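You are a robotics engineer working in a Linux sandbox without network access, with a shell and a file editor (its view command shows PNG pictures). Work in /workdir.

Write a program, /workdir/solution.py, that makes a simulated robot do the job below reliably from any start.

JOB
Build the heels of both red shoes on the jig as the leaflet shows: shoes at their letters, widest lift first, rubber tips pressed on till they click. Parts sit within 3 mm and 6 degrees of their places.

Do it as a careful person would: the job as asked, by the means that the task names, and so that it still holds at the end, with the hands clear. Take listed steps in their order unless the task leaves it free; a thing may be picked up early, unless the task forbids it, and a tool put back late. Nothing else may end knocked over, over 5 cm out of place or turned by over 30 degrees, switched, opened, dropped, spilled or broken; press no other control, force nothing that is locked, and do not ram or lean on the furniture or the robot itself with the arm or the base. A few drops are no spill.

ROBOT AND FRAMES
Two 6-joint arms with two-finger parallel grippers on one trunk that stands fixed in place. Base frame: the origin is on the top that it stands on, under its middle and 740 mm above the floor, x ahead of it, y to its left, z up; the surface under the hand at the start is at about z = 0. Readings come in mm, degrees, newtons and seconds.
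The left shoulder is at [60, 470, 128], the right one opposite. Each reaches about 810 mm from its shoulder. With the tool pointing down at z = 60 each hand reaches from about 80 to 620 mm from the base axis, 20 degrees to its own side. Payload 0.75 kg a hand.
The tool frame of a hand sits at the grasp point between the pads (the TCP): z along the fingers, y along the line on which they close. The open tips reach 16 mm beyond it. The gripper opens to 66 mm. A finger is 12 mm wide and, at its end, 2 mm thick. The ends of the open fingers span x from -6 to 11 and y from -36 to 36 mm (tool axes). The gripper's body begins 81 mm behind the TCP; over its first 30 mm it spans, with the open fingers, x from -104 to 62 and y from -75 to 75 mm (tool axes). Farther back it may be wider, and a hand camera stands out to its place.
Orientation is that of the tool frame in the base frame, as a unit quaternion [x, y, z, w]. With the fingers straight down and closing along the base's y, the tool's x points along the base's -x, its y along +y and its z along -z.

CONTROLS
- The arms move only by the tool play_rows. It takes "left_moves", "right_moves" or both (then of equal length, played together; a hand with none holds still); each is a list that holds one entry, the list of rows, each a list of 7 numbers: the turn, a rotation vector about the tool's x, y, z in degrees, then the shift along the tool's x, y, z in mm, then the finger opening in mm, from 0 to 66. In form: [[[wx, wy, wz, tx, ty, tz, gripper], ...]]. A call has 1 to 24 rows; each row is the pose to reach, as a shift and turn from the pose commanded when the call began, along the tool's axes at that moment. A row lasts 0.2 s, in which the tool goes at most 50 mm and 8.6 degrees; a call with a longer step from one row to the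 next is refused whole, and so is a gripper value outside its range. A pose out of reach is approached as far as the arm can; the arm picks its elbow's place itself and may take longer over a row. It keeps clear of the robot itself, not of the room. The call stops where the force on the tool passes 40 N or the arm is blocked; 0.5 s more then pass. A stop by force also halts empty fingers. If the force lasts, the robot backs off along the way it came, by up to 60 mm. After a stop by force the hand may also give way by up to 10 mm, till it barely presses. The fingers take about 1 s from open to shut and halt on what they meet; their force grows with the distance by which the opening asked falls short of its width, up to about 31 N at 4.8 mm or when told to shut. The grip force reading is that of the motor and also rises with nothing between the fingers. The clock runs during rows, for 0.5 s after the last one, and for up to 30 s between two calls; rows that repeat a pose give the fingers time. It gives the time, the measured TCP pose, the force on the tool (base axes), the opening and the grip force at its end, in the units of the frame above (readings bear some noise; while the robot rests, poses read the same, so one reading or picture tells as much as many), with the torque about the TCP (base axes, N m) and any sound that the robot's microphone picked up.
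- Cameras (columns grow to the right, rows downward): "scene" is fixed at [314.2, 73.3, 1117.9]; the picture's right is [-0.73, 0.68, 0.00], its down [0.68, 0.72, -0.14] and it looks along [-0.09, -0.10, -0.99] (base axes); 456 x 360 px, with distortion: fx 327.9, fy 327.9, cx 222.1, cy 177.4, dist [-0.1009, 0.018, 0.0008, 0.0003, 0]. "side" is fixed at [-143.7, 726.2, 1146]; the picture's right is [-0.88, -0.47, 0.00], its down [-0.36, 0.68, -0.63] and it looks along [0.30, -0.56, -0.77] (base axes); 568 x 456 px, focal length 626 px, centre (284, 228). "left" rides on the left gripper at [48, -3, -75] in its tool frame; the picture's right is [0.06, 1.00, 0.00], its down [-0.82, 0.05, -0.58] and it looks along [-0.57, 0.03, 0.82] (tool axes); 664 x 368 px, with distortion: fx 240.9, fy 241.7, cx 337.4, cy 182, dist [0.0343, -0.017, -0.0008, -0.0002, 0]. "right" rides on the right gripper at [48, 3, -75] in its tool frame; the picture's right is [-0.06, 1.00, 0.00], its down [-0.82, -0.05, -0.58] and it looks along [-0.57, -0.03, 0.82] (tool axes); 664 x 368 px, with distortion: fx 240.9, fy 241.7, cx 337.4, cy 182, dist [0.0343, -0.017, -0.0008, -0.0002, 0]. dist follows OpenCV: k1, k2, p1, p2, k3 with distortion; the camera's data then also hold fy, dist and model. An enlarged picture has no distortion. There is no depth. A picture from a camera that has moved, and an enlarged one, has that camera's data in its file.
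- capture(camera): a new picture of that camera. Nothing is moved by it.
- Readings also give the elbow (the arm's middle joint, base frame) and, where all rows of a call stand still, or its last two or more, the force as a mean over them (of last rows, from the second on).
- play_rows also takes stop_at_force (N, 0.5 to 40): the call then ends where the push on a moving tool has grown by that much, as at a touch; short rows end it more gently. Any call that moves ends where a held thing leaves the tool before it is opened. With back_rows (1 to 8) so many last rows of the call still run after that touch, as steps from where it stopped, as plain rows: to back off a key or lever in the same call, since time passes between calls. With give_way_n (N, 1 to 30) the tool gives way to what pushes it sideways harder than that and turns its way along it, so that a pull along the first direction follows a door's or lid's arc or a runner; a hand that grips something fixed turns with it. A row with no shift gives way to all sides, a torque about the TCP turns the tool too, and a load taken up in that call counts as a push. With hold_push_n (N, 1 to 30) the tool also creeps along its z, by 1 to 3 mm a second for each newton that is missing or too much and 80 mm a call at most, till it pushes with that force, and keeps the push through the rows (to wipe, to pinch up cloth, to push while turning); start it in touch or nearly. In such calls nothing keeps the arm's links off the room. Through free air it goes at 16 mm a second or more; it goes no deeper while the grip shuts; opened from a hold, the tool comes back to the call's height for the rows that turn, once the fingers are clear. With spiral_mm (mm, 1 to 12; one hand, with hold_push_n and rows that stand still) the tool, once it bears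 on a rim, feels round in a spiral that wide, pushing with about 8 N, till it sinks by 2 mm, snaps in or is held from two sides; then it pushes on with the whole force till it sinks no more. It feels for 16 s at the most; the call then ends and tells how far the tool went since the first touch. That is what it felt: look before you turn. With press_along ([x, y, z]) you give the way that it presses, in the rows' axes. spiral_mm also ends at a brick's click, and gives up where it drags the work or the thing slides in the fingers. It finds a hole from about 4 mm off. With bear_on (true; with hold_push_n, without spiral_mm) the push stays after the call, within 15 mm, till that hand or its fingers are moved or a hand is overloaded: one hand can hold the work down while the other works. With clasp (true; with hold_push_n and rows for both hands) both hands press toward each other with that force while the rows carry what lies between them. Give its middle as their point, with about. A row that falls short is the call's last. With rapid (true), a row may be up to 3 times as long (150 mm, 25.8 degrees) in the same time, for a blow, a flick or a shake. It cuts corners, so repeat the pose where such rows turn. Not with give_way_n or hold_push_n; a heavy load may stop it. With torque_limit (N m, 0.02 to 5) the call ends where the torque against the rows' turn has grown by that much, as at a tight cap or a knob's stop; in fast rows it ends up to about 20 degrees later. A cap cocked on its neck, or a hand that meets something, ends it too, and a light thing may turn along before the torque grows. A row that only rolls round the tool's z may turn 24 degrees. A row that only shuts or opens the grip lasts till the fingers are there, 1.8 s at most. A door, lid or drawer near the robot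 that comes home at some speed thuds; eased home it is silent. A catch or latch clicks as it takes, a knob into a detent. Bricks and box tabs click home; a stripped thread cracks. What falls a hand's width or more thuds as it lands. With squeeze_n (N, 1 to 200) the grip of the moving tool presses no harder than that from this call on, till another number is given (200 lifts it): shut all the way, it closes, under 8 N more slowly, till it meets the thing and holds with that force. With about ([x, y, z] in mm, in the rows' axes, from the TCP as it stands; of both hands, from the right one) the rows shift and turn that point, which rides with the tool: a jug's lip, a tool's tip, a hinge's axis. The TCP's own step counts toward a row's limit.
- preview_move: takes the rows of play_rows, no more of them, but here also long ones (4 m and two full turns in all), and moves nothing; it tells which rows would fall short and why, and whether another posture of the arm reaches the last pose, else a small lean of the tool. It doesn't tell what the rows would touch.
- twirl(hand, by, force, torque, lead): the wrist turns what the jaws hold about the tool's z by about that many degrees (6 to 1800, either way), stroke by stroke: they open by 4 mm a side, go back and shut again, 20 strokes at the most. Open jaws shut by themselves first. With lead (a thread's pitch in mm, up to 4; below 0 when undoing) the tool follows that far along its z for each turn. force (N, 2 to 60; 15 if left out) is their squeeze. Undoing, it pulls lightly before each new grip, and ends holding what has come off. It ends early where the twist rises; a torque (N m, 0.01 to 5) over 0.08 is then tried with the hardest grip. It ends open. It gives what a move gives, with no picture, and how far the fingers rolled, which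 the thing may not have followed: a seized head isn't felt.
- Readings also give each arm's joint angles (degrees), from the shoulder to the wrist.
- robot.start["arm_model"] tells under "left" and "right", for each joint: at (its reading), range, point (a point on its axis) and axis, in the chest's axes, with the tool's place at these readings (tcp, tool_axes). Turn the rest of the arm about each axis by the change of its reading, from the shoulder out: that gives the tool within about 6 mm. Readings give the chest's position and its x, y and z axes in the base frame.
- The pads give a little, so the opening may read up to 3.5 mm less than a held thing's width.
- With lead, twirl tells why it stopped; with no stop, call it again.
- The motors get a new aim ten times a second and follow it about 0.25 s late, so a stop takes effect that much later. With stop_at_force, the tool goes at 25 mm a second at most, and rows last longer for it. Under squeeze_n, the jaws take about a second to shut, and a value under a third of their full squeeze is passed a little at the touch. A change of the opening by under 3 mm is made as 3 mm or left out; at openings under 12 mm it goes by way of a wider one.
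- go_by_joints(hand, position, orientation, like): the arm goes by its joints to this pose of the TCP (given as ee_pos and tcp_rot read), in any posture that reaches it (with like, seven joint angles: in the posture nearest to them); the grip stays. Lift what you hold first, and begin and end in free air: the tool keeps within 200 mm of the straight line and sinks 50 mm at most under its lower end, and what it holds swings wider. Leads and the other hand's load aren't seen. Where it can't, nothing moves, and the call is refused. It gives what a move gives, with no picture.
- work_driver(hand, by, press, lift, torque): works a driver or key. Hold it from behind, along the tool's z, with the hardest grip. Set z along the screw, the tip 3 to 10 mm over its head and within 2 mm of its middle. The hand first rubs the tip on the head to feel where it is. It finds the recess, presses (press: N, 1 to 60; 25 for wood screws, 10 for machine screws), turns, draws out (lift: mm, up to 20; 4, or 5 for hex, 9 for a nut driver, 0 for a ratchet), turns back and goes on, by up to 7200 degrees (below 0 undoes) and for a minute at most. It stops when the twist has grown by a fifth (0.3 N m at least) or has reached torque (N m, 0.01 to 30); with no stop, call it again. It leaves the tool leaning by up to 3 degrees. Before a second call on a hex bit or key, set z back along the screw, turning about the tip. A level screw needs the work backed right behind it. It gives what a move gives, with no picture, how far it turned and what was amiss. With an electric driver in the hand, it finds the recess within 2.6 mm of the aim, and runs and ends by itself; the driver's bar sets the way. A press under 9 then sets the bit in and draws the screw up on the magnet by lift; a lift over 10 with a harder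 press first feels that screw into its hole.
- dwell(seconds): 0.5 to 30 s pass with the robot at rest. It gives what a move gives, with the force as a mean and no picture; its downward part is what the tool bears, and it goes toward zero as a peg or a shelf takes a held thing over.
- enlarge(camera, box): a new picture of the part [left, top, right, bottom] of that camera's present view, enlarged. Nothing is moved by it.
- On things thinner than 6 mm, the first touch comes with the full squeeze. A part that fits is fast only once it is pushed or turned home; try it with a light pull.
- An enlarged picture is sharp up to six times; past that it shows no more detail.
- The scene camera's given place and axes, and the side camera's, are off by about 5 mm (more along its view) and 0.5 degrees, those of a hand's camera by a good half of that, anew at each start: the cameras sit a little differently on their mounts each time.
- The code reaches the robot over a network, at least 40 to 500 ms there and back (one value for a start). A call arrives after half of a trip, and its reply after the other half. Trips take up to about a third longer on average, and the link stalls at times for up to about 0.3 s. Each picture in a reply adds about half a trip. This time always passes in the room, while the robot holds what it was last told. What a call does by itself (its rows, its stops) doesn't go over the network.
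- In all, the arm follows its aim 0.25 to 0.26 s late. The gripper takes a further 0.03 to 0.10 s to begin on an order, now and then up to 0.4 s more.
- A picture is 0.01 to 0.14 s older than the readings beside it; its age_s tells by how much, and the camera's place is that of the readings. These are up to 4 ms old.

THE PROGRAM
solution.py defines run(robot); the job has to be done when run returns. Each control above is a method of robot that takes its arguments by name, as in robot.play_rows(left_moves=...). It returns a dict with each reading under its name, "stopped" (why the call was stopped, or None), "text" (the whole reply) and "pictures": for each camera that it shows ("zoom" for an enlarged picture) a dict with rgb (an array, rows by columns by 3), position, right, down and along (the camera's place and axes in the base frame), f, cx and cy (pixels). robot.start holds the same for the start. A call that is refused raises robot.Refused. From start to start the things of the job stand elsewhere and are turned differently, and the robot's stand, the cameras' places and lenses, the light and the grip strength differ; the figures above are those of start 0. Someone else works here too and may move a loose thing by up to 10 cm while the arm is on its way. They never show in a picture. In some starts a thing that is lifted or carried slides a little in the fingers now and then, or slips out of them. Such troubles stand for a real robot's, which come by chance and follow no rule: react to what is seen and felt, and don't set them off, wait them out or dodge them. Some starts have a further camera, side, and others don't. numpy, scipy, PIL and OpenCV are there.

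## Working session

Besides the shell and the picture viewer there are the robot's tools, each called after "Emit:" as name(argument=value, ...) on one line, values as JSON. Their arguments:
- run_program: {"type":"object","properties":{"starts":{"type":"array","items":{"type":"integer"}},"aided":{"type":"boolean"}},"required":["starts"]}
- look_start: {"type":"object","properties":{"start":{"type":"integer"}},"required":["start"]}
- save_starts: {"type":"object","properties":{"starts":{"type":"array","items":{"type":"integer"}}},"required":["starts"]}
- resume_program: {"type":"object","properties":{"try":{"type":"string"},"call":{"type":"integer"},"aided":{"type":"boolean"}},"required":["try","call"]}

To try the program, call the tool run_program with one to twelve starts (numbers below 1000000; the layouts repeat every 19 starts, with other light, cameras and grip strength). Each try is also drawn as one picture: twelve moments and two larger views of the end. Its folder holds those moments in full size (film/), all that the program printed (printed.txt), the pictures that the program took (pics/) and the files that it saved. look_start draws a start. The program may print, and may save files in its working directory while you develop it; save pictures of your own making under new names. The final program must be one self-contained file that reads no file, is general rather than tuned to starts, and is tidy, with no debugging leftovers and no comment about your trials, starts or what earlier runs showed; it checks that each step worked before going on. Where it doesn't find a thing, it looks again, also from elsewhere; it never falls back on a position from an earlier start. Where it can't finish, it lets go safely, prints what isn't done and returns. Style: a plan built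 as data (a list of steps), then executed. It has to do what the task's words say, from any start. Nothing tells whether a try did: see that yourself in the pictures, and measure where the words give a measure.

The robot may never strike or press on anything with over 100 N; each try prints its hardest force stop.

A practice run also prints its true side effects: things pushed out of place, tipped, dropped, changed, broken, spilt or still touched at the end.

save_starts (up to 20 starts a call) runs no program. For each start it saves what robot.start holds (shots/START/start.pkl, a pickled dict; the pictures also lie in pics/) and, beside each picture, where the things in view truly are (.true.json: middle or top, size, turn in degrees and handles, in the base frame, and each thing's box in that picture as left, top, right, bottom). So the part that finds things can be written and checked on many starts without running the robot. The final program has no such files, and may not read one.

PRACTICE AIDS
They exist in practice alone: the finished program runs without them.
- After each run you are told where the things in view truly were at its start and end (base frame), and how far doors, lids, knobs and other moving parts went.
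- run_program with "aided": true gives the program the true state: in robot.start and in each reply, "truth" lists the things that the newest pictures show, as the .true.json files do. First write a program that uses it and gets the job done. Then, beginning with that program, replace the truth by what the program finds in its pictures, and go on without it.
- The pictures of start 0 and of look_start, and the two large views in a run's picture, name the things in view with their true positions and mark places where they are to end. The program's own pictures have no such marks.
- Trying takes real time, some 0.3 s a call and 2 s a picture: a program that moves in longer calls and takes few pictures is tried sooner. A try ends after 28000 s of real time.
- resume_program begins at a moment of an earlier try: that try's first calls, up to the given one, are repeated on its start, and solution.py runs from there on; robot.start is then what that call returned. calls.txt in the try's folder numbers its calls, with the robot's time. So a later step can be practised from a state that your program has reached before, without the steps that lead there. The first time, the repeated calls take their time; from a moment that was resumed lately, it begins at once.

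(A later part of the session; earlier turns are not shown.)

```bash
cd /workdir && cat src/f_job.py
```

```text
# ---------------------------------------------------------------- keeping track of the things

TRAVEL_HEIGHT = 200.0
# How far a held thing is sought between two pictures, and how far others may be nudged.
SLIDES = [SLIDE * size for size in (0.08, 1, 3)]
NUDGE, FLAT_NUDGE = spread(5, 7, 6, 6), spread(0, 3, 6, 0)
# The play that a shoe has on its spindle or peg.
SEATED = spread(1.5, 1.5, 1.5, 1.5)
# Roll, pitch and height of the middle with which a shoe may stand, lean or lie.
SHOE_ATTITUDES = [(0, 0, 90), (0, 0, 70), (0, 30, 47), (25, 25, 45), (-25, 25, 45), (30, 0, 60), (-30, 0, 60),
                  (64, 8, 36), (-64, 8, 36), (82, -2, 36), (-82, -2, 36), (180, 0, 50)]


class Scene:
    """The things of the job, and the ways in which the arms look for them."""

    def __init__(self, robot):
        self.belief, self.random = Belief(), np.random.default_rng(1)
        self.arms = {side: Arm(robot, side, self.belief) for side in SIDES}
        self.things, self.hand, self.picture = [], hand_points(), None
        self.jig = self.new_thing("jig", jig_shape(), nudge=FLAT_NUDGE)
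        self.boards = {side: self.new_thing(f"{side} board", board_shape(side), nudge=FLAT_NUDGE) for side in SIDES}
        self.shoes, self.parts = {}, {}
        for side, sign in SIDES.items():
            shoe = self.shoes[side] = self.new_thing(f"{side} shoe", shoe_shape(side))
            shoe.middle, shoe.place = SHOE_MIDDLE, (self.jig, pose(*np.multiply(SEAT_ON_JIG, [1, sign, 1])))
            for layer, name in enumerate(PARTS):
                part = self.parts[side, name] = self.new_thing(f"{side} {name}", part_shape(name), landmark=False)
                part.place = shoe, pose(z=layer * LAYER)

    def new_thing(self, name, shape, landmark=True, nudge=NUDGE):
        self.things.append(self.belief.add(Thing(name, shape, None, landmark, nudge), np.ones(6)))
        return self.things[-1]

    def stand_of(self, side):
        return self.boards[side], pose(*np.multiply(SEAT_ON_BOARD, [1, SIDES[side], 1]))

    # ------------------------------------------------------------ getting about

    def clearance(self, tool, held=None):
        """How much room the open gripper has to spare at this pose; held is the thing that it grips."""
        points = placed(tool, self.hand)
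        x, y, z = points.T
        leaflet, trunk = 0.9 * (490 - x) + 0.45 * z, np.hypot(x, y) - 65
        room = np.min([z, leaflet, trunk], axis=0)
        for thing in self.things:
            if thing.found and not isinstance(thing.parent, Arm):
                own = placed(inv(thing.pose), points)
                gap = np.min([(own @ planes[:, :3].T + planes[:, 3]).max(axis=1) for planes in thing.shape.solids], 0)
                room = np.minimum(room, gap + 99 * (thing is held) * (self.hand[:, 2] > -45))
        return (room - np.minimum(0.12 * (FINGER_REACH - self.hand[:, 2]), 8)).min()

    def travel(self, arm, goal, away=None, pace=36.0):
        """Goes to the goal, by way of the travel height if it is not close by; precisely if away is given."""
        here, via = arm.pose, []
        across, _, turn = offset(here, goal)
        if across > 45 or turn > 25:
            height = TRAVEL_HEIGHT + 60 * (turn > 25 and arm.load in self.shoes.values())
            via = [raised(end, height - end[2, 3]) for end in (here, goal) if end[2, 3] < height - 5]
        if away is None:
            arm.move(*via, goal, pace=pace)
        else:
            arm.approach(goal, away, via, pace)

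    def park(self, side):
        self.travel(self.arms[side], hand_pose(290, 330 * SIDES[side], 240))

    # ------------------------------------------------------------ looking

    def look(self, arm, *wanted):
        """Takes a picture and updates the held thing, the landmarks and the wanted things; gives those seen."""
        self.picture = arm.photograph()
        if not arm.load and arm.width > OPEN - 1:
            self.see(arm.fingers)
        seen = [arm.load] if arm.load and self.see(arm.load, SLIDES) else []
        for thing in self.things:
            if thing is not arm.load and (thing in wanted or thing.found and thing.landmark):
                if self.see(thing, [STILL, thing.nudge] if thing in wanted else None):
                    seen.append(thing)
        return seen

    def see(self, thing, leeways=None):
        """Fits a thing to the last picture; with leeways it is sought farther and farther off till it fits well."""
        best, support = None, 0
        for widened, leeway in enumerate(leeways or [STILL]):
            sighting = Sighting(self.picture, thing, self.things, leeway)
            fit = sighting.attempt(self.random, bool(leeways))
            if credible(fit) and (fit.colour > 0 if leeways else fit.support > 0.6 + 3 / fit.count):
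                if not widened or fit.support > max(support + 0.07, 0.68):
                    best, support = (sighting, fit), fit.support
            if support > 0.85:
                break
        if best:
            Sighting.accept(*best)
        return bool(best)

    def require(self, arm, *wanted):
        seen = self.look(arm, *wanted)
        for thing in wanted:
            if thing not in seen:
                thing.found = thing is arm.load
                raise Setback(f"the {thing.name} is not where it was")

    def spots(self, side, pitch, height, rivals, distance):
        """Poses on a grid, a new one each time, over this side of the table and away from the rivals found."""
        spots = np.mgrid[40:510:pitch, -100:560:pitch, height:height + 1].reshape(3, -1).T * [1, SIDES[side], 1]
        spots = spots + self.jig.pose[:3, 3] * [0, 1, 0] + self.random.uniform(-pitch, pitch, 3) * [0.5, 0.5, 0]
        for rival in rivals:
            if rival.found:
                spots = spots[norm(spots - (rival.pose @ rival.middle)[:3, 3], axis=1) > distance]
        frames = np.tile(np.eye(4), (len(spots), 1, 1))
        frames[:, :3, 3] = spots
        return frames

    def best_scored(self, score, thing, frames, count=3000):
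        if not len(frames):
            return frames
        seen = inv(self.picture.camera.pose) @ frames
        scores = np.concatenate([score(thing.shape, some) for some in np.array_split(seen, 1 + len(seen) // 2000)])
        return frames[np.argsort(-scores)[:min(count, np.count_nonzero(scores > 0.03))]]

    def hunt_part(self, side, part, tipped=6.0):
        """Searches the last picture for a part on the table, the board, the jig or its shoe, tipped by so much."""
        frames, shoe = list(self.spots(side, 6, 12, self.parts.values(), 25)), self.shoes[side]
        if shoe.found:
            slope = np.gradient(SOLE[:, 3], SOLE[:, 0])
            frames += [shoe.pose @ pose(x, y, np.interp(x, SOLE[:, 0], SOLE[:, 3]),
                                        pitch=-np.interp(x, SOLE[:, 0], slope) / DEG)
                       for x in range(30, 200, 6) for y in range(-30, 31, 6)]
            frames += [shoe.pose @ pose(x, y, z, roll=roll) for x in range(-24, 25, 6) for y in range(-18, 19, 6)
                       for z, roll in ((part.place[1][2, 3], 0), (PIN_HEIGHT, 0), (30, 27), (30, -27))]
        frames = self.best_scored(self.picture.blob_score, part, np.array(frames), 600)
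        frames = np.concatenate([frames @ pose(yaw=yaw) for yaw in range(0, 360, 24)])
        return self.hunt(part, frames, 3.5, spread(tipped, 10, 4, 6), 30)

    def hunt_shoe(self, side, shoe):
        """Searches the last picture for a shoe that may stand, lean or lie anywhere on this side."""
        picture, frames = self.picture, []
        leather = cv2.blur(np.maximum(picture.colour("red"), 0.6 * picture.colour("tan")) * picture.free, (15, 15))
        for roll, pitch, height in SHOE_ATTITUDES:
            spots = self.spots(side, 12, height, self.shoes.values(), 40)
            likely = leather[picture.cells(picture.project((inv(picture.camera.pose) @ spots)[:, :3, 3]))]
            spots = spots[np.argsort(-likely)[:min(450, np.count_nonzero(likely > 0.15))]]
            frames += [spots @ pose(0, 0, 0, yaw, pitch, roll) @ inv(SHOE_MIDDLE) for yaw in range(0, 360, 15)]
        frames = self.best_scored(picture.colour_score, shoe, np.concatenate(frames), 8000)
        return self.hunt(shoe, frames, 6, spread(9, 7, 7, 10), 70)

    def hunt(self, thing, frames, slack, deviations, least_edges):
        """Tries the most promising of these poses in the last picture, and takes the best fit."""
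        picture, trials, last = self.picture, [], thing.pose
        frames = self.best_scored(lambda shape, seen: picture.score(shape, seen, slack), thing, frames)
        while len(frames) and len(trials) < 8:
            seed = frames[0]
            frames = frames[(norm(((frames - seed) @ thing.middle)[:, :3, 3], axis=1) > 4 * slack)
                            | ((frames[:, :3, :3] * seed[:3, :3]).sum(axis=(1, 2)) < 2.3)]
            thing.suppose(seed, deviations)
            trials.append((Sighting(picture, thing, self.things).attempt(self.random, True), seed))
        trials = [(fit, seed) for fit, seed in trials if credible(fit) and fit.count > least_edges
                  and fit.support > 0.6 and fit.colour > 0.05 and fit.surprise < 18]
        if trials:
            fit, seed = max(trials, key=lambda trial: merit(trial[0]))
            thing.suppose(seed, deviations)
            Sighting(picture, thing, self.things).accept(fit)
        else:
            thing.suppose(last, deviations)
        return thing.found

    def locate(self, side, thing):
        """Looks for a thing whose place is not known: first where it was last, then from other places."""
        arm, sign = self.arms[side], SIDES[side]
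        x, y, _ = (thing.pose @ thing.middle)[:3, 3]
        height = 230 if thing.landmark else TRAVEL_HEIGHT
        views = [(x - 95, y, 0), (x - 10, y, 0), (x - 130, y - 70 * sign, 0), (x - 40, y + 70 * sign, 0)]
        views += [(x, sign * y, lean) for x, lean in ((200, 0), (330, 0), (330, -25)) for y in (60, 200, 350)]
        for x, y, lean in views:
            if thing.found:
                return
            self.travel(arm, hand_pose(np.clip(x, 110, 380), sign * np.clip(sign * y, 0, 450), height, lean))
            self.look(arm)
            if (self.hunt_shoe if thing.landmark else self.hunt_part)(side, thing):
                self.confirm(side, thing)
        if not thing.found:
            raise Setback(f"the {thing.name} was not found")

    def confirm(self, side, thing):
        """Takes a second look, from another side, at a thing that a hunt has found."""
        arm, sign = self.arms[side], SIDES[side]
        x, y, _ = (thing.pose @ thing.middle)[:3, 3]
        x, y = np.clip(x - 65, 100, 400), sign * np.clip(sign * y + 35, 0, 480)
        self.travel(arm, hand_pose(x, y, TRAVEL_HEIGHT, yaw=-28 * sign))
        thing.loosen(spread(1, 1, 3, 3))
        thing.found = thing in self.look(arm, thing)

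    def locate_plate(self, side, plate, guess):
        """Looks for the jig or a board; unless it is known already, it is sought all around this guess."""
        arm, sign = self.arms[side], SIDES[side]
        if not plate.found:
            plate.suppose(guess, np.array([0.1, 0.1, 6, 30, 50, 0.5]))
        for back, out in ((100, 0), (70, 80), (130, -50), (40, -30), (160, 60)):
            x, y = guess[0, 3] - back, sign * guess[1, 3] + out
            self.travel(arm, hand_pose(np.clip(x, 150, 380), sign * np.clip(y, 50, 450), 230, lean=3))
            if plate in self.look(arm, plate):
                return
        plate.found = False
        raise Setback(f"the {plate.name} was not found")

    def regain(self, side, plate):
        """Finds the jig, with the shoes on it, or a board anew; a hand that holds something leaves it to the other."""
        if self.arms[side].load:
            self.park(side)
            side = OTHER[side]
        mounted = [shoe for shoe in self.shoes.values() if shoe.parent is plate is self.jig]
        for shoe in mounted:
            shoe.suppose(shoe.place[1], SEATED, plate)
            shoe.found = True
        plate.found = False
        self.locate_plate(side, plate, pose(*plate.pose[:2, 3], yaw=heading(plate.pose)))
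        seen = self.look(self.arms[side], *mounted)
        for shoe in mounted:
            shoe.found = shoe in seen
        self.park(side)

    def calibrate(self, side):
        """Finds how the camera sits on the hand, by the best of several searches for the fingers."""
        arm, trials = self.arms[side], []
        for x in (290, 210, 250):
            self.travel(arm, hand_pose(x + self.random.uniform(-15, 15), 330 * SIDES[side], 240))
            sighting = Sighting(arm.photograph(), arm.fingers, [])
            trials += [(sighting, sighting.attempt(self.random, True)) for _ in range(4)]
        trials = [(sighting, fit) for sighting, fit in trials if credible(fit) and fit.support > 0.75]
        if not trials:
            raise Setback(f"the {arm.fingers.name} were not found")
        Sighting.accept(*max(trials, key=lambda trial: merit(trial[1])))

    def survey(self, side):
        arm, sign, board, shoe = self.arms[side], SIDES[side], self.boards[side], self.shoes[side]
        self.locate_plate(side, self.jig, pose(330, 20))
        self.locate_plate(side, board, self.jig.pose @ pose(20, sign * 280))
        stand = spot(self.stand_of(side))
        self.travel(arm, levelled(stand) @ hand_pose(5, sign * 25, 130))
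        shoe.suppose(stand, spread(3, 5, 12, 4))
        self.look(arm, shoe)
        self.travel(arm, levelled(board.pose) @ hand_pose(-75, sign * 55, 190))
        self.look(arm, board)
        for part in (self.parts[side, name] for name in PARTS):
            if not part.found:
                part.suppose(board.pose @ pose(0, sign * 50), STILL)
                self.hunt_part(side, part, tipped=1.5)
        arm.gauge_friction()


# ---------------------------------------------------------------- the job

# The pull that draws a shoe off its peg.
SHOE_WEIGHT = 6.0
SPINDLE_DEPTH = 24.0
# A held shoe meets the spindle best this far ahead and outward of its seat.
SPINDLE_AIM = (1.3, 1.0)
# How a thing may shift as the fingers close on it, in the tool's axes.
SETTLING = np.array([1.5, 1.0, 2.0, 0.6, 1.5, 0.7])
# How far ahead of the middle between its holes a part is gripped.
PINCH_X = 6.85
# How high a tip perches on the pins before it is pressed, and how far off their middle it may be.
PERCH, TIP_LEEWAY = 2.4, 1.9
PRESS_POINT = hand_pose(4.0, 0, TREAD + FINGER_REACH)
PRESS_FORCES = range(13, 35, 3)
# The least clearance accepted; it is counted beyond a margin of up to 8 mm.
TIGHTEST = -6.0
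# The middle of a shoe that lies on the free table behind the left board.
LANDING = (100.0, 215.0, 28.0)
# The point of a shoe that rests on the post of its stand.
TOE = (168.0, 0.0, 6.0)


def waist_grasps(side):
    """Tool poses that take a shoe by its waist from the side of the sole, each with its awkwardness."""
< truncated lines 277-347 >
                awkward += crowding(tool, -tool[:3, 2]) + max(0, arm.angles_for(tool)[2] - FOLDED) / 2
            if awkward < least:
                awkward += min(crowding(spot(place) @ grasp, UP) + 2 * rank for rank, place in enumerate(places))
            if awkward < least:
                least, best = awkward, grasp
        if best is None:
            thing.found = False
            raise Setback(f"the {thing.name} lies where the hand cannot take it")
        self.tried.append(thing.pose @ best)
        return best

    def pick(self, arm, thing, grasp, standoff, widest=OPEN):
        """Takes a thing at the tool pose grasp(), coming along the fingers."""
        def goal(distance):
            return backed(grasp(), distance) @ inv(arm.fingers.value)

        away = -grasp()[:3, 2]
        arm.grip = OPEN
        self.travel(arm, goal(standoff + 35), away)
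        thing.loosen(spread(0.3, 1, 2, 1))
        self.require(arm, thing)
        self.line_up(arm, lambda: goal(standoff), [thing], away, across=1.5, turn=2.5)
        if arm.advance(goal(0), away, extra=4) > 5:
            thing.found = False
            raise Setback(f"the fingers do not get around the {thing.name}")
        self.look(arm, thing)
        thing.hand_to(arm)
        arm.load, self.sources[arm.side] = thing, arm.pose
        arm.set_grip(0)
        thing.loosen(SETTLING)
        self.boards[arm.side].loosen(spread(0, 0.5, 1.5, 0))
        if arm.width > widest:
            arm.let_go()
            arm.set_grip(OPEN)
            raise Setback(f"the fingers closed on more than the {thing.name}")

    def set_down(self, arm, place, hover, rest, pace, leeway):
        """Threads the held thing on from hover above its place, and lets it go at rest() above it."""
        thing, base = arm.load, place[0]

        def goal(height):
            return raised(spot(place), height) @ inv(thing.value)

        def verify(height):
            self.require(arm, thing)
            across, above, _ = misfit(thing, place)
            if across > leeway or above > height + 5:
                arm.rise(max(hover - above, 0) + 10)
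                raise Setback(f"the {thing.name} did not go on")

        wanted = [thing] if thing.landmark else [thing, base]
        self.travel(arm, goal(hover + 15), UP, pace)
        self.require(arm, *wanted)
        self.line_up(arm, lambda: goal(hover), wanted, pace=pace)
        threaded = max(hover - 15, rest())
        arm.advance(goal(threaded), extra=2)
        verify(threaded)
        if threaded > rest() + 1:
            arm.advance(goal(rest()), extra=6)
            if thing.landmark:
                verify(rest() + 3)
        arm.let_go(base)
        arm.set_grip(OPEN)
        arm.rise(hover + 30 - max(rest(), 0))

    # ------------------------------------------------------------ the shoes

    def first_with_room(self, side, places):
        """The first of these places at which the hand that holds the shoe has room, else the roomiest."""
        arm, shoe = self.arms[side], self.shoes[side]
        return max(places, key=lambda place: min(self.room_for(arm, spot(place) @ inv(shoe.value), UP, shoe), -2))

    def seats(self, side):
        """Where a shoe that is held by its waist can go: the jig, or else its stand to be taken anew."""
        return [self.shoes[side].place, self.stand_of(side)]

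    def landings(self, side, up):
        """Where a shoe that is held by sole and instep can go, so that its waist comes within reach.

        It can be laid on the free table. With its outer side up that does not suffice: then it has
        to be stood beside its peg.
        """
        sign, (board, stand) = SIDES[side], self.stand_of(side)
        standing = stand @ pose(*TOE, yaw=-12 * sign, pitch=-3) @ inv(pose(*TOE))
        lying = pose(*np.multiply(LANDING, [1, sign, 1]), 90 * up - 30 * sign, 4, 68 * up) @ inv(SHOE_MIDDLE)
        return [(board, standing)] * int(up == sign) + [(None, lying)]

    def take_shoe(self, side):
        """Takes a shoe by its waist or, if it lies on its side among other things, by sole and instep."""
        arm, shoe = self.arms[side], self.shoes[side]
        up = np.sign(shoe.pose[2, 1])
        landings = self.landings(side, up)
        if norm(((shoe.pose - spot(landings[-1])) @ SHOE_MIDDLE)[:3, 3]) < 70:
            landings.pop()
        if tilt(shoe.pose) > 48 and landings:
            grasp = self.choose_grasp(arm, shoe, instep_grasps(side, up), landings)
            self.pick(arm, shoe, lambda: shoe.pose @ grasp, 50)
        else:
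            grasp = self.choose_grasp(arm, shoe, waist_grasps(side), self.seats(side))
            self.pick(arm, shoe, lambda: shoe.pose @ grasp, 32)
        arm.rise(70, SHOE_WEIGHT)
        self.boards[side].loosen(spread(0, 1.5, 4, 0))
        self.belief.loosen(arm.flex, FLEX)

    def lay_out(self, side):
        arm, shoe = self.arms[side], self.shoes[side]
        landing = spot(self.first_with_room(side, self.landings(side, -np.sign(shoe.value[2, 1]))))
        self.travel(arm, raised(landing, 35) @ inv(shoe.value), UP, 20)
        self.look(arm)
        arm.advance(landing @ inv(shoe.value), extra=3)
        arm.let_go()
        arm.set_grip(OPEN)
        arm.move(backed(arm.pose, 70))
        shoe.found = False

    def on_jig(self, side):
        across, above, turn = misfit(self.shoes[side])
        return self.shoes[side].found and across < 4 and abs(above) < 3.5 and turn < 2.5

    def mount_shoe(self, side):
        arm, shoe = self.arms[side], self.shoes[side]
        if not arm.load:
            if shoe.parent is self.jig and shoe.found and not self.on_jig(side):
                self.regain(side, self.jig)
            self.locate(side, shoe)
            if self.on_jig(side):
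                return
            self.take_shoe(side)
        if abs(shoe.value[1, 1]) < 0.6:
            self.lay_out(side)
            raise Setback(f"the {shoe.name} has yet to be taken by its waist")
        self.require(arm, shoe)
        base, own = self.first_with_room(side, self.seats(side))
        self.travel(arm, base.pose @ own @ pose(-95, 110 * SIDES[side], 60) @ inv(shoe.value), UP, 20)
        if base not in self.look(arm, base):
            self.regain(side, base)
            raise Setback(f"the {base.name} was not where it had been")
        arm.move(raised(base.pose @ own, 55) @ inv(shoe.value), pace=20)
        aim = own @ pose(*np.multiply(SPINDLE_AIM, [1, SIDES[side]]))
        self.set_down(arm, (base, aim), SPINDLE_DEPTH + 7, lambda: -1, 20, 6)
        shoe.suppose(own, SEATED, base)

    def check_shoe(self, side):
        """Looks at the shoe from above and, if that leaves doubt, from the side."""
        arm, shoe = self.arms[side], self.shoes[side]
        for aside in (20, 70):
            self.travel(arm, levelled(shoe.pose) @ hand_pose(-15, aside * SIDES[side], 85, lean=5))
            shoe.found = shoe in self.look(arm, shoe)
            if self.on_jig(side):
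                return
        raise Setback(f"the {shoe.name} does not sit on the jig")

    # ------------------------------------------------------------ the lifts and tips

    def on_pins(self, side, name):
        part = self.parts[side, name]
        across, above, turn = misfit(part)
        widest, highest = (TIP_LEEWAY, PERCH + 2.7) if name == TIP else (2.5, 6)
        return part.found and across < widest and -4 < above < highest and turn < 10

    def easy_lean(self, side):
        """The fingers lean where that spares the arm a stretch over the heel."""
        over_heel = self.shoes[side].pose @ hand_pose(10, 0, 50)
        return 20 * (self.arms[side].angles_for(over_heel)[2] < LEAST_BEND)

    def take_part(self, side, name):
        """Takes a part from its block, off the pins, or from wherever else it has come to lie."""
        arm, part, lean = self.arms[side], self.parts[side, name], self.easy_lean(side)
        widest = OPEN
        if abs(part.pose[2, 3] - BLOCK_HEIGHT) < 3.5 and tilt(part.pose) < 4 and abs(heading(part.pose)) < 25:
            grasp = pinch(0 if name == TIP else -2.5, lean)
        elif norm((part.pose - spot(part.place))[:3, 3]) < 40:
            grasp, widest = pinch(2.5, lean), 2 * PARTS[name][2] + 1.9
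        else:
            grasp = self.choose_grasp(arm, part, loose_grasps(lean), [part.place])
        self.pick(arm, part, lambda: (levelled(part.pose) if tilt(part.pose) < 4 else part.pose) @ grasp, 17, widest)
        arm.rise(35)

    def add_part(self, side, name):
        arm, shoe, part = self.arms[side], self.shoes[side], self.parts[side, name]
        seat = part.place[1]
        if not arm.load:
            self.locate(side, part)
            if self.on_pins(side, name) and part not in self.refused:
                return
            self.refused.discard(part)
            self.take_part(side, name)
        self.require(arm, part)

        def rest():
            """The height at which the fingertips still clear the layer below."""
            tips = np.array([(x, sign * arm.width / 2, FINGER_REACH) for x in FINGERTIP for sign in (1, -1)])
            return max(name == TIP, -placed(inv(part.value), tips)[:, 2].min()) + 0.5

        self.set_down(arm, part.place, PIN_HEIGHT + 5 - seat[2, 3], rest, 36, TIP_LEEWAY if name == TIP else 3.5)
        if name == TIP:
            part.suppose(raised(seat, PERCH), spread(1.5, 1.5, 0.8, 0.8), shoe)
        else:
            part.suppose(seat, spread(0.4, 1, 0.4, 0.4), shoe)

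    def check_part(self, side, name):
        """Looks at the heel from above and, if that leaves doubt, from the side."""
        arm, shoe, part = self.arms[side], self.shoes[side], self.parts[side, name]
        for aside in (0, 45):
            view = spot(part.place) @ pose(y=aside * SIDES[side]) @ pinch(38, self.easy_lean(side))
            if norm((arm.pose - view)[:3, 3]) > 30:
                self.travel(arm, view)
            self.require(arm, shoe)
            part.found = self.see(part, [STILL, NUDGE])
            if self.on_pins(side, name):
                return
        raise Setback(f"the {part.name} does not sit on the pins")

    def press_tip(self, side):
        arm, shoe, tip = self.arms[side], self.shoes[side], self.parts[side, TIP]

        def goal(height):
            return shoe.pose @ pose(z=misfit(tip)[1] + height) @ tip.place[1] @ PRESS_POINT @ inv(arm.fingers.value)

        def clicked():
            return "snap" in arm.sounds or "click" in arm.sounds

        if tip in self.clicked and self.on_pins(side, TIP):
            return
        self.clicked.discard(tip)
        if tip in self.refused or not self.on_pins(side, TIP):
            self.add_part(side, TIP)
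            self.check_part(side, TIP)
        arm.set_grip(0)
        self.line_up(arm, lambda: goal(6), [])
        arm.sounds = ""
        self.refused.add(tip)
        try:
            arm.advance(goal(-1.5))
            arm.push(PRESS_FORCES, lambda: clicked() or arm.force[2] > 31)
        finally:
            if clicked():
                self.clicked.add(tip)
                self.refused.discard(tip)
            shoe.loosen(spread(1, 1, 0.5, 0.3))
            tip.suppose(raised(tip.place[1], PERCH * (not clicked())), spread(1, 1, 0.6, 1), shoe)
        arm.rise(40)
        arm.set_grip(OPEN)

    def check_tip(self, side):
        tip = self.parts[side, TIP]
        self.check_part(side, TIP)
        if tip not in self.clicked:
            raise Setback(f"the {tip.name} has not clicked home")

    # ------------------------------------------------------------ after a setback

    def back_off(self, side):
        """Frees the hand, and trusts the arm's calibration a little less."""
        arm = self.arms[side]
        self.belief.loosen(arm.flex, FLEX)
        if not arm.load:
            if arm.pose[2, 3] < TRAVEL_HEIGHT - 20:
                arm.move(backed(arm.pose, 35))
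            arm.set_grip(OPEN)

    def put_back(self, side):
        """Puts what the hand holds back where it was taken."""
        arm = self.arms[side]
        self.travel(arm, raised(self.sources[side], 40), UP, 20)
        arm.advance(self.sources[side])
        arm.let_go().found = False
        arm.set_grip(OPEN)

    def recover(self, side):
        """Gets ready for another attempt; a shoe that has gone out of sight may have moved with the jig."""
        arm, shoe = self.arms[side], self.shoes[side]
        if arm.load and not any(arm.load in self.look(arm) for _ in range(2)):
            self.put_back(side)
        self.back_off(side)
        if shoe.parent is self.jig and not (shoe.found and self.jig.found):
            self.regain(side, self.jig)

    def give_up(self, side):
        if self.arms[side].load:
            self.put_back(side)
        self.back_off(side)
        self.park(side)


Step = namedtuple("Step", "text action check subject")

PLAN = ([Step(f"clear the {side} hand", Job.park, None, (side,)) for side in SIDES]
        + [Step(f"calibrate the {side} camera", Job.calibrate, None, (side,)) for side in SIDES]
        + [Step(f"find the things on the {side}", Job.survey, None, (side,)) for side in reversed(SIDES)]
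        + [Step(f"set the {side} shoe on the jig", Job.mount_shoe, Job.check_shoe, (side,)) for side in SIDES]
        + [Step(f"put the {name} on the {side} shoe", Job.add_part, Job.check_part, (side, name))
           for name in PARTS if name != TIP for side in SIDES]
        + [step for side in SIDES for step in (
            Step(f"put the {TIP} on the {side} shoe", Job.add_part, Job.check_part, (side, TIP)),
            Step(f"press the {side} tip home", Job.press_tip, Job.check_tip, (side,)))]
        + [Step(f"make sure of the {side} shoe", Job.mount_shoe, Job.check_shoe, (side,)) for side in reversed(SIDES)]
        + [Step(f"clear the {side} hand", Job.park, None, (side,)) for side in SIDES])
ATTEMPTS = 12


def carry_out(job, step):
    """Works at a step till its check passes; gives None, or what kept it from being done."""
    side, trouble = step.subject[0], None
    for _ in range(ATTEMPTS):
        try:
            if abs(job.arms[OTHER[side]].pose[1, 3]) < 250:
                job.park(OTHER[side])
            if trouble:
                job.recover(side)
            step.action(job, *step.subject)
            if step.check:
                step.check(job, *step.subject)
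            return None
        except Setback as setback:
            trouble = setback
            print(f"Setback at '{step.text}': {setback}")
    return trouble


def run(robot):
    job = Job(robot)
    for number, step in enumerate(PLAN):
        trouble = carry_out(job, step)
        if trouble:
            print("Stopped:", trouble)
            print("Not done:", "; ".join(later.text for later in PLAN[number:] if later.check))
            for side in SIDES:
                carry_out(job, Step("let go", Job.give_up, None, (side,)))
            return
    print("Both heels are built.")
```

```bash
cd /workdir && sed -n 275,350p src/f_job.py; cat src/e_arm.py
```

```text
def waist_grasps(side):
    """Tool poses that take a shoe by its waist from the side of the sole, each with its awkwardness."""
    return [(abs(roll) / 8 + abs(lean - 12) / 12 + about / 60,
             pose(58, -3.6 * SIDES[side], 2 + 0.35 * abs(roll), roll=roll) @ hand_pose(0, 0, 0, lean) @ pose(yaw=about))
            for roll in range(-24, 25, 6) for lean in range(-36, 49, 12) for about in (0, 180)]


def instep_grasps(side, up):
    """Tool poses that take a shoe by sole and instep; up is the sign of its y axis that points upward."""
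    instep = pose(85.5, -3.0 * SIDES[side], -6, pitch=-31)
    return [(roll / 12 + abs(lean) / 12 + about / 180,
             instep @ pose(z=0.2 * roll, roll=up * (roll - 90)) @ hand_pose(0, 0, 6, lean) @ pose(yaw=about))
            for roll in range(0, 31, 6) for lean in range(-24, 25, 12) for about in (0, 180)]


def pinch(height, lean, x=PINCH_X):
    """The tool's pose with the fingertips this high on a part, and their middle at x."""
    corner = FINGERTIP[int(lean >= 0)]
    at_corner = hand_pose(x + np.mean(FINGERTIP) - corner, 0, height - abs(lean) / 25, lean)
    return at_corner @ pose(-corner, 0, -FINGER_REACH)


def loose_grasps(easy_lean):
    """Tool poses that take a part lying loose, across or lengthwise, each with its awkwardness."""
    return [(abs(lean - easy_lean) / 15 + abs(aside) / 4 + abs(about) / 45,
             pose(-1.6 if about % 180 else PINCH_X, yaw=about) @ pinch(0.7, lean, aside))
            for lean in (-20, 0, 20, 35, 46) for aside in (-7, 0, 7) for about in (0, 90, -90, 180)]


def spot(place):
    """Where in the room a place is that is given as a thing, or None, and a pose on that."""
    base, own = place
    return base.pose @ own if base else own


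def misfit(thing, place=None):
    """How far a thing is from its place: across, in height, and in degrees."""
    return offset(thing.pose, spot(place or thing.place))


class Job(Scene):
    """The handling of shoes and parts."""

    def __init__(self, robot):
        super().__init__(robot)
        self.clicked, self.refused, self.sources, self.tried = set(), set(), {}, []

    def line_up(self, arm, goal, wanted, away=UP, across=0.9, turn=1.5, pace=36.0):
        """Brings the tool to goal(), looking and correcting till it is there."""
        for attempt in range(6):
            self.travel(arm, goal(), away, pace)
            self.require(arm, *wanted)
            miss = offset(arm.pose, goal(), away)
            if miss[0] < across + 0.2 * attempt and abs(miss[1]) < 4 and miss[2] < turn + 0.3 * attempt:
                return
        raise Setback(f"the {arm.side} hand does not come to its place")

    def room_for(self, arm, tool, away, held):
        """The least clearance on the way in to this tool pose from the side away; none if out of reach."""
        poses = [pose(*distance * away) @ tool for distance in (0, 25, 50)]
        room = min(self.clearance(each, held) for each in poses)
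        return room if room > TIGHTEST and all(arm.posture(each)[1] < 1 for each in poses[::2]) else -np.inf

    def choose_grasp(self, arm, thing, grasps, places):
        """The least awkward of these grasps, given those tried before and the room here and at one of the places."""
        def crowding(tool, away):
            return 0.6 * max(0, 2 - self.room_for(arm, tool, away, thing))

        least, best = np.inf, None
        for awkward, grasp in sorted(grasps, key=lambda choice: choice[0]):
            tool = thing.pose @ grasp
            awkward += sum(4 / (1 + (norm(log(inv(tool) @ earlier)) / 8) ** 2) for earlier in self.tried)
            if awkward < least:
                awkward += crowding(tool, -tool[:3, 2]) + max(0, arm.angles_for(tool)[2] - FOLDED) / 2
            if awkward < least:
                awkward += min(crowding(spot(place) @ grasp, UP) + 2 * rank for rank, place in enumerate(places))
# ---------------------------------------------------------------- the arms

JOINTS = [0, 1, 3, 4, 5, 6]
OPEN = 66.0
FINGER_REACH = 16.7
# Where the two corners of a fingertip lie on the tool's x.
FINGERTIP = (-1.9, 8.2)
# The elbow's bend at the arm's longest reach, and the least with which it does fine work.
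FULL_STRETCH, LEAST_BEND = 26.0, 55.0
# With the elbow bent farther than this, the hand comes close to its own shoulder.
FOLDED = 140.0
# How far the joints may stand off their readings: for good, and changing with the posture.
BIAS = np.array([2.0, 2.0, 2.0, 3.0, 3.0, 3.0])
FLEX = np.array([0.15, 0.25, 0.3, 0.25, 0.3, 0.25])
# Each joint comes up to a precise pose from this far off, so that its friction is the same every time.
# The shoulder always comes from above; the others come the way that they will go on.
RUN_UP = np.array([0.8, -2.2, -1.5, 1.0, 1.3, 1.5])
EITHER_WAY = np.array([True, False, True, True, True, True])
# How far shoulder and elbow give way, in degrees for each N m.
COMPLIANCE = np.array([0, 0.39, 0.305, 0, 0, 0])
# How far a thing may slide in the fingers, in the tool's axes.
SLIDE = np.array([2.0, 5.0, 3.0, 3.0, 0.5, 3.0])


class Arm:
    """One arm: its readings, the pose last commanded, and the frames that truly ride on it."""

    def __init__(self, robot, side, belief):
        self.robot, self.side, self.belief = robot, side, belief
        start, model = robot.start, robot.start["arm_model"][side]
        chest = compose(np.transpose(start["chest axes"]), start["chest position"])
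        axes, points = unit(np.array(model["axis"])[JOINTS]), np.array(model["point"])[JOINTS]
        self.screws = np.c_[axes, DEG * np.cross(points, axes)] @ adjoint(chest).T
        self.home = chest @ compose(Rotation.from_matrix(np.transpose(model["tool_axes"])).as_matrix(), model["tcp"])
        self.home_angles = np.array(model["at"])[JOINTS]
        self.range = np.array(model["range"], float)[JOINTS].T
        self.limits = self.range + [[2], [-2]]
        self.limits[0, 2] = FULL_STRETCH
        self.stand = belief.add(Frame(np.eye(4)), spread(0.15, 0.1, 2, 2))
        self.bias, self.flex = belief.add(Offsets(), BIAS), belief.add(Offsets(), FLEX)
        self.angles = self.home_angles
        self.note(start)
        self.lens = inv(self.reading) @ self.camera_reading(start["pictures"][side])
        self.camera = belief.add(Frame(self.lens, self), spread(0.4, 0.4, 2.5, 6))
        self.fingers = belief.add(Thing(f"{side} fingers", finger_shape(OPEN), self), spread(0.3, 0.3, 0.6, 0.6))
        self.aim, self.grip, self.load, self.sounds = self.reading, OPEN, None, ""
        self.lag, self.slack, self.wound, self.visited = np.zeros(6), np.zeros(6), RUN_UP, self.angles

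    # ------------------------------------------------------------ kinematics

    def forward(self, angles):
        """The tool's pose at these joint angles, and its Jacobian."""
        frame, columns = np.eye(4), []
        for screw, link in zip(self.screws, exp(self.screws * (angles - self.home_angles)[:, None])):
            columns.append(adjoint(frame) @ screw)
            frame = frame @ link
        return frame @ self.home, np.transpose(columns)

    def inverse(self, goal, angles, limits):
        """The joint angles that come closest to the goal, the tool's place counting before its lean."""
        for _ in range(40):
            frame, jacobian = self.forward(angles)
            jacobian, miss = adjoint(inv(frame)) @ jacobian, log(inv(frame) @ goal)
            step = np.linalg.solve(jacobian.T @ jacobian + 0.02 * np.eye(6), jacobian.T @ miss)
            free = (angles + step > limits[0]) & (angles + step < limits[1])
            if not free.all():
                step[~free] = (np.clip(angles + step, *limits) - angles)[~free]
                step[free] = np.linalg.lstsq(jacobian[:, free], miss - jacobian[:, ~free] @ step[~free], rcond=None)[0]
            angles = np.clip(angles + step / max(1, abs(step).max() / 15), *limits)
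            if abs(step).max() < 0.003:
                break
        return angles

    def posture(self, goal):
        """The joint readings at which the tool truly stands at the goal, and by how much it falls short."""
        offsets, goal = self.bias.value + self.flex.value, inv(self.stand.pose) @ goal
        results = []
        for seed in [self.angles + offsets] + [np.r_[self.home_angles[:3], 0, 90, roll] for roll in (0, -120, 120)]:
            angles = self.inverse(goal, seed, self.limits)
            results.append((angles - offsets, norm(log(inv(goal) @ self.forward(angles)[0])) + 99 * (angles[4] < 8)))
            if results[-1][1] < 0.1:
                break
        return min(results, key=lambda result: round(result[1]))

    def angles_for(self, goal):
        return self.posture(goal)[0]

    def state(self):
        stand, jacobian = self.stand.state()
        frame, columns = self.forward(self.angles + self.bias.value + self.flex.value)
        jacobian[:, self.bias.at] = jacobian[:, self.flex.at] = adjoint(stand) @ columns
        return stand @ frame @ self.remainder, jacobian

    @property
    def pose(self):
        return self.state()[0]

    # ------------------------------------------------------------ readings

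    @staticmethod
    def camera_reading(data):
        axes = np.transpose([data["right"], data["down"], data["along"]])
        return compose(Rotation.from_matrix(axes).as_matrix(), data["position"])

    def set_reading(self, reading, rough_angles):
        angles = self.inverse(reading, rough_angles, self.range)
        keep = np.exp(-0.5 * (norm(angles - self.angles) / 35) ** 2)
        self.flex.value = self.flex.value * keep
        self.belief.loosen(self.flex, FLEX * np.sqrt(1.003 - keep ** 2), keep)
        self.reading, self.angles = reading, angles
        self.remainder = inv(self.forward(angles)[0]) @ reading

    def note(self, reply):
        read = {key.removeprefix(self.side + "_"): value for key, value in reply.items()}
        self.set_reading(compose(Rotation.from_quat(read["tcp_rot"]).as_matrix(), read["ee_pos"]),
                         np.array(read["joint angles"])[JOINTS])
        self.width, self.force, self.reply = read["width"], np.array(read["contact_force"]), reply

    def photograph(self):
        data = self.robot.capture(camera=self.side)["pictures"][self.side]
        self.set_reading(self.camera_reading(data) @ inv(self.lens), self.angles)
        return Picture(data, self.camera, self.fingers, self.width)

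    def trail(self):
        """How far the joints are behind their command."""
        return self.inverse(self.aim, self.angles, self.range) - self.angles

    # ------------------------------------------------------------ moving

    def aim_at(self, angles):
        return self.forward(np.clip(angles + self.lag, *self.limits))[0]

    def play(self, aims):
        """Commands these poses in turn."""
        for first in range(0, len(aims), 24):
            steps, width = [inv(self.aim) @ aim for aim in aims[first:first + 24]], self.width
            rows = [[*turn_of(step).tolist(), *step[:3, 3].tolist(), self.grip] for step in steps]
            try:
                self.note(self.robot.play_rows(**{f"{self.side}_moves": [rows]}))
            except self.robot.Refused as refusal:
                raise Setback(f"a move of the {self.side} arm was refused: {refusal}") from None
            stopped, short = self.reply["stopped"], "out of reach" in self.reply["text"]
            self.aim = self.reading if stopped else self.aim_at(self.angles) if short else self.aim @ steps[-1]
            self.sounds += str(self.reply.get("heard") or "")
            if self.load and self.width < 25:
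                thing = self.let_go()
                thing.found = False
                raise Setback(f"the {thing.name} is not in the fingers")
            if self.load and 0.7 < abs(self.width - width) < 5:
                self.load.loosen(SLIDE)
            if stopped or short:
                raise Setback(f"the {self.side} arm was {stopped or 'out of reach'}")

    def let_go(self, parent=None):
        thing, self.load = self.load, None
        thing.hand_to(parent)
        return thing

    def route(self, postures, pace):
        """Commands that lead through these postures: straight, or joint by joint where the wrist swings far."""
        aims, last = [self.aim], self.angles
        for angles in postures:
            if abs(angles - last)[3:].max() < 60:
                aims += between(aims[-1], self.aim_at(angles), pace)
            else:
                for part in stages(abs(angles - last).max() / 4):
                    aim = self.aim_at(last + part * (angles - last))
                    short = offset(aims[-1], aim)[2] < 8 and norm((aim - aims[-1])[:3, 3]) < 45
                    aims += [aim] if short else between(aims[-1], aim, pace)
            last = angles
        return aims[1:]

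    def move(self, *goals, pace=36.0):
        """Takes the tool through these true poses."""
        self.play(self.route([self.angles_for(goal) for goal in goals], pace))

    def approach(self, goal, away=UP, via=(), pace=36.0):
        """Brings the tool to the goal from the side away, with its joints' friction taken up."""
        angles = self.angles_for(goal)
        leaving = self.angles_for(pose(*10 * away) @ goal) - angles
        run_up = np.where(EITHER_WAY & (leaving * RUN_UP < -0.1 * RUN_UP ** 2), -RUN_UP, RUN_UP)
        self.lag += (np.sign(self.wound) - np.sign(run_up)) * self.slack / 2
        self.wound, again = run_up, abs(angles - self.visited).max() < 3 and (run_up == self.wound).all()
        aims = self.route([self.angles_for(way) for way in via] + [angles + run_up], pace)
        self.play(aims + [self.aim_at(angles + run_up * part) for part in (1, 0.7, 0.45, 0.25, 0.1, 0, 0)])
        self.lag += (np.clip(self.trail(), -12, 12) - self.lag) * (0.6 if again else 1)
        self.visited = angles

    def gauge_friction(self):
        """Measures how much command each joint swallows when it turns back."""
        self.approach(self.pose)
        self.play(between(self.aim, self.aim_at(self.angles + 1.5 * self.wound), 15))
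        self.slack = np.minimum(abs(self.trail() - self.lag), abs(RUN_UP))

    def advance(self, goal, away=UP, extra=0.0):
        """Goes on to the goal, pushing by up to extra beyond it; gives how far the tool stays short of it."""
        end = self.aim_at(self.angles_for(goal))
        self.play(between(self.aim, end, 5) + [end])
        while (short := offset(self.pose, goal, away)[1]) > 0.8 and extra > 0:
            push = min(short + 0.3, extra)
            extra -= push
            self.play([pose(*-push * part * away) @ self.aim for part in (0.5, 1, 1)])
        return short

    def effort(self, force):
        """The further command with which the joints pull the tool straight up with this force."""
        frame, jacobian = self.forward(self.angles)
        return force * COMPLIANCE * (adjoint(pose(*-frame[:3, 3])) @ jacobian)[5] / DEG / 1000

    def push(self, forces, done):
        """Pushes straight down with each of these forces in turn till done(), and eases off again."""
        start = self.aim
        angles = self.angles + self.trail()
        for force in forces:
            aim = self.forward(angles - self.effort(force))[0]
            self.play(between(self.aim, aim, 6) + [aim])
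            if done():
                break
        self.play(between(self.aim, start, 12))

    def rise(self, height, weight=0.0, pace=14.0):
        """Goes straight up, making up for the joints' friction and for a new load of this weight."""
        here = self.pose
        angles = self.angles_for(raised(here, height))
        way = np.sign(self.angles_for(raised(here, 10)) - self.angles_for(here))
        turning = (way * self.wound > 0) & (abs(angles - self.angles) > 0.7)
        extra = np.where(turning, way * self.slack, 0) + self.effort(weight)
        first = self.aim_at(self.angles + extra)
        self.play(between(self.aim, first, 15) + between(first, self.aim_at(angles + extra), pace))

        self.grip = opening
        self.play([self.aim])
```

```bash
cd /workdir && cat q.sh; ./q.sh 036_start311 "did not go on" 45 30 1 | cut -c1-220
```

```text
#!/bin/bash
# q.sh RUNDIR pattern nbefore nafter [occurrence]
n=$(grep -n "$2" /workdir/runs/$1/trace.txt | sed -n "${5:-1}p" | cut -d: -f1)
sed -n "$((n-$3)),$((n+$4))p" /workdir/runs/$1/trace.txt | sed 's/  */ /g; s/\[ /[/g; s/ \]/]/g; s/ cpu.*//; s/ sd .*//; s/ call [0-9]*//; s/ tool \[.*//; s/; the commanded.*//; s/(the readings.*//' | cut -c1-150
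 + left orange lift n59 sup0.93 sur0 col0.71 in hand [-10. -0. -12.7] ypr[0. -0.1 0.1]
 + left shoe n83 sup0.99 sur1 col0.32 in jig [-83.3 51.7 111.6] ypr[-0. -0.2 0.1]
 play left 7 t426 [258.8 127.9 146.7] ypr[0.6 0. -0.1] trail [-0. -1.9 5.2] F [-0.1 -1.5 2.9] w 46.1 
 == advance -0.8 miss [0.4 0.4 -0.8]
PIC 86 left
 + left orange lift n59 sup0.75 sur0 col0.70 in hand [-10. -0. -12.7] ypr[0.1 -0. 0.1]
 play left 4 t430 [258.8 127.5 143.3] ypr[0.5 0. 0.] trail [0.1 -2.4 5.7] F [-1.3 -1.6 6.2] w 46.1 
 == advance -0.2 miss [0.5 -0.1 -0.2]
 play left 1 t432 [258.8 127.3 143.4] ypr[0.5 -0. -0.1] trail [0.1 -2.6 5.8] F [0.8 -0.4 -0.4] w 66.1 
 play left 9 t434 [260.3 126.4 190.5] ypr[0.4 0. 0.4] trail [-0.8 0. -7.8] F [0. -0.2 -3.7] w 66.1 
PIC 87 left
 + left shoe n102 sup0.96 sur1 col0.35 in jig [-83.3 51.7 111.6] ypr[-0. -0.2 0.]
 + left orange lift n59 sup0.83 sur0 col0.78 WIDE5 in left shoe [-0.5 -0.6 15.6] ypr[0.4 -0.5 1.2]
 play left 11 t439 [290.7 328.3 234.] ypr[-0.2 0.7 -0.2] trail [0.9 -3. -0.7] F [3.2 -3.1 1.2] w 66.1 
STEP put the grey lift on the right shoe
 == grasp [3.8 0. 18.4] ypr[0. -20. 0.]
 play right 18 t443 [331. -207.8 90.1] ypr[-0.5 -19.7 0.7] trail [-0.9 3.1 4.2] F [-0.2 0.6 1.9] w 66.1 
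PIC 88 right
 + right grey lift n66 sup0.94 sur4 col0.70 in room [346.6 -207.2 18.4] ypr[1. 0.1 0.2]
 play right 10 t447 [345.7 -207.9 52.2] ypr[1. -19.9 -0.4] trail [0.5 2.5 3.9] F [-0.8 0.8 1.5] w 66.1 
PIC 89 right
 + right grey lift n66 sup0.94 sur1 col0.67 in room [346.7 -207. 18.2] ypr[1.1 0.1 0.2]
 play right 7 t450 [350. -205.7 37.1] ypr[0.7 -19.7 0.] trail [-0.1 3.7 4.5] F [-0.5 1. 2.2] w 66.1 
 == advance 0.8 miss [-0.7 1.1 0.6]
PIC 90 right
 + right grey lift n68 sup0.94 sur1 col0.66 in room [346.6 -207.1 18.3] ypr[1.1 0.1 0.2]
 play right 1 t452 [350.4 -206.5 36.8] ypr[0.8 -19.5 -0.] trail [0.2 2.8 4.] F [-1.6 -0.5 3.6] w 42.1 
 play right 8 t454 [350.5 -206.1 69.8] ypr[0.5 -19.2 0.] trail [-3.1 -1.8 -6.8] F [-0.7 0.4 -3.4] w 42.1 
PIC 91 right
 + right grey lift n56 sup0.98 sur1 col0.54 in hand [-9.4 -0.2 -16.8] ypr[0.4 19.7 0.2]
 play right 25 t461 [252.4 24.7 178.6] ypr[1. -19.7 -1.] trail [-3.4 2.1 2.8] F [0. 3. 2.7] w 42.1 
PIC 92 right
 + right grey lift n56 sup0.93 sur0 col0.53 in hand [-9.5 -0.3 -16.7] ypr[0.5 19.7 0.1]
 + right shoe n85 sup0.96 sur0 col0.23 in jig [-81.7 -52.8 111.1] ypr[-0.1 -0. -0.1]
 play right 10 t465 [254.2 22.8 169.1] ypr[0.1 -19.4 0.1] trail [-3.6 1.7 3.6] F [0.1 1.9 1.7] w 42.1 
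PIC 93 right
 + right grey lift n56 sup0.91 sur0 col0.53 in hand [-9.5 -0.3 -16.7] ypr[0.4 19.7 -0.]
 + right shoe n87 sup0.98 sur5 col0.25 in jig [-81.8 -52.7 111.3] ypr[-0.1 -0. -0.1]
 play right 7 t468 [254.8 25. 163.9] ypr[-0.2 -20.2 1.] trail [-3.2 3.4 13.9] F [-1.4 3.6 13.8] w 42.1 
 play right 3 t469 [254.8 25.3 163.9] ypr[-0.3 -20.4 1.2] trail [-3.1 3.7 15.9] F [-2.4 3.5 13.6] w 42.1 
 == advance 10.4 miss [0.4 1.9 10.4]
PIC 94 right
 + right grey lift n57 sup0.93 sur6 col0.51 in hand [-9.5 -0.2 -16.6] ypr[0.5 20.7 0.1]
 + left shoe n32 sup0.91 sur18 col0.20 in jig [-83.3 51.7 111.6] ypr[-0. -0.2 0.]
 play right 8 t473 [256.3 25.3 179.] ypr[-0.7 -20.7 1.4] trail [-2.8 -0.5 -0.4] F [-2.2 -9.5 -3.2] w 42.1 
SETBACK the right grey lift did not go on
PIC 95 right
 + right grey lift n57 sup0.91 sur1 col0.52 in hand [-9.5 -0.3 -16.4] ypr[0.4 21. 0.]
STEP put the grey lift on the right shoe
PIC 96 right
 + right grey lift n57 sup0.93 sur0 col0.51 in hand [-9.5 -0.2 -16.4] ypr[0.4 21.1 -0.]
 play right 10 t478 [254.3 22.7 182.8] ypr[0. -21.3 0.1] trail [-3.3 0.9 2.8] F [-0.2 1.2 1.9] w 42.1 
PIC 97 right
 + right grey lift n56 sup0.93 sur0 col0.45 in hand [-9.5 -0.2 -16.4] ypr[0.3 21.1 -0.]
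 + right shoe n82 sup0.99 sur0 col0.18 in jig [-81.9 -52.6 111.5] ypr[-0.1 -0. -0.1]
 play right 10 t481 [254.4 24.1 170.1] ypr[0.1 -21. 0.2] trail [-2.9 1.8 4.6] F [-0.9 0.7 2.1] w 42.1 
PIC 98 right
 + right grey lift n57 sup0.93 sur0 col0.51 in hand [-9.5 -0.2 -16.4] ypr[0.4 21.1 -0.]
 + right shoe n87 sup0.95 sur2 col0.24 in jig [-82. -52.6 111.6] ypr[-0.1 -0. -0.1]
 play right 7 t484 [254.2 25.9 164.] ypr[-0.2 -21.9 0.9] trail [-2.6 4.4 15.] F [-0.4 3.6 13.2] w 41.9 
 play right 3 t485 [254.4 26. 164.] ypr[-0.1 -22. 1.3] trail [-2.4 4.5 17.] F [-1.4 4.2 14.3] w 41.9 
 == advance 10.5 miss [0.4 2.6 10.5]
PIC 99 right
 + right grey lift n57 sup0.93 sur10 col0.51 in hand [-9.5 -0.2 -16.4] ypr[0.4 22.3 0.]
 + left shoe n33 sup0.91 sur21 col0.20 in jig [-83.3 51.6 111.6] ypr[-0.1 -0.2 0.]
 play right 8 t488 [255.5 26. 176.] ypr[-0.2 -22.2 1.1] trail [-2.6 -0.3 -2.6] F [-2.4 -7.5 -3.2] w 42.1 
SETBACK the right grey lift did not go on
PIC 100 right
 + right grey lift n57 sup0.88 sur1 col0.44 in hand [-9.5 -0.2 -16.2] ypr[0.4 22.6 -0.]
STEP put the grey lift on the right shoe
PIC 101 right
 + right grey lift n57 sup0.89 sur0 col0.52 in hand [-9.5 -0.2 -16.2] ypr[0.3 22.6 -0.]
 play right 10 t493 [253.4 23.4 183.7] ypr[0.5 -22.6 -0.4] trail [-3. 1.5 4.8] F [-0.3 0.1 2.2] w 42.1 
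PIC 102 right
 + right grey lift n57 sup0.93 sur0 col0.50 in hand [-9.5 -0.2 -16.3] ypr[0.3 22.6 0.]
 + right shoe n83 sup0.98 sur1 col0.19 in jig [-82.1 -52.5 111.6] ypr[-0.1 -0. -0.2]
```

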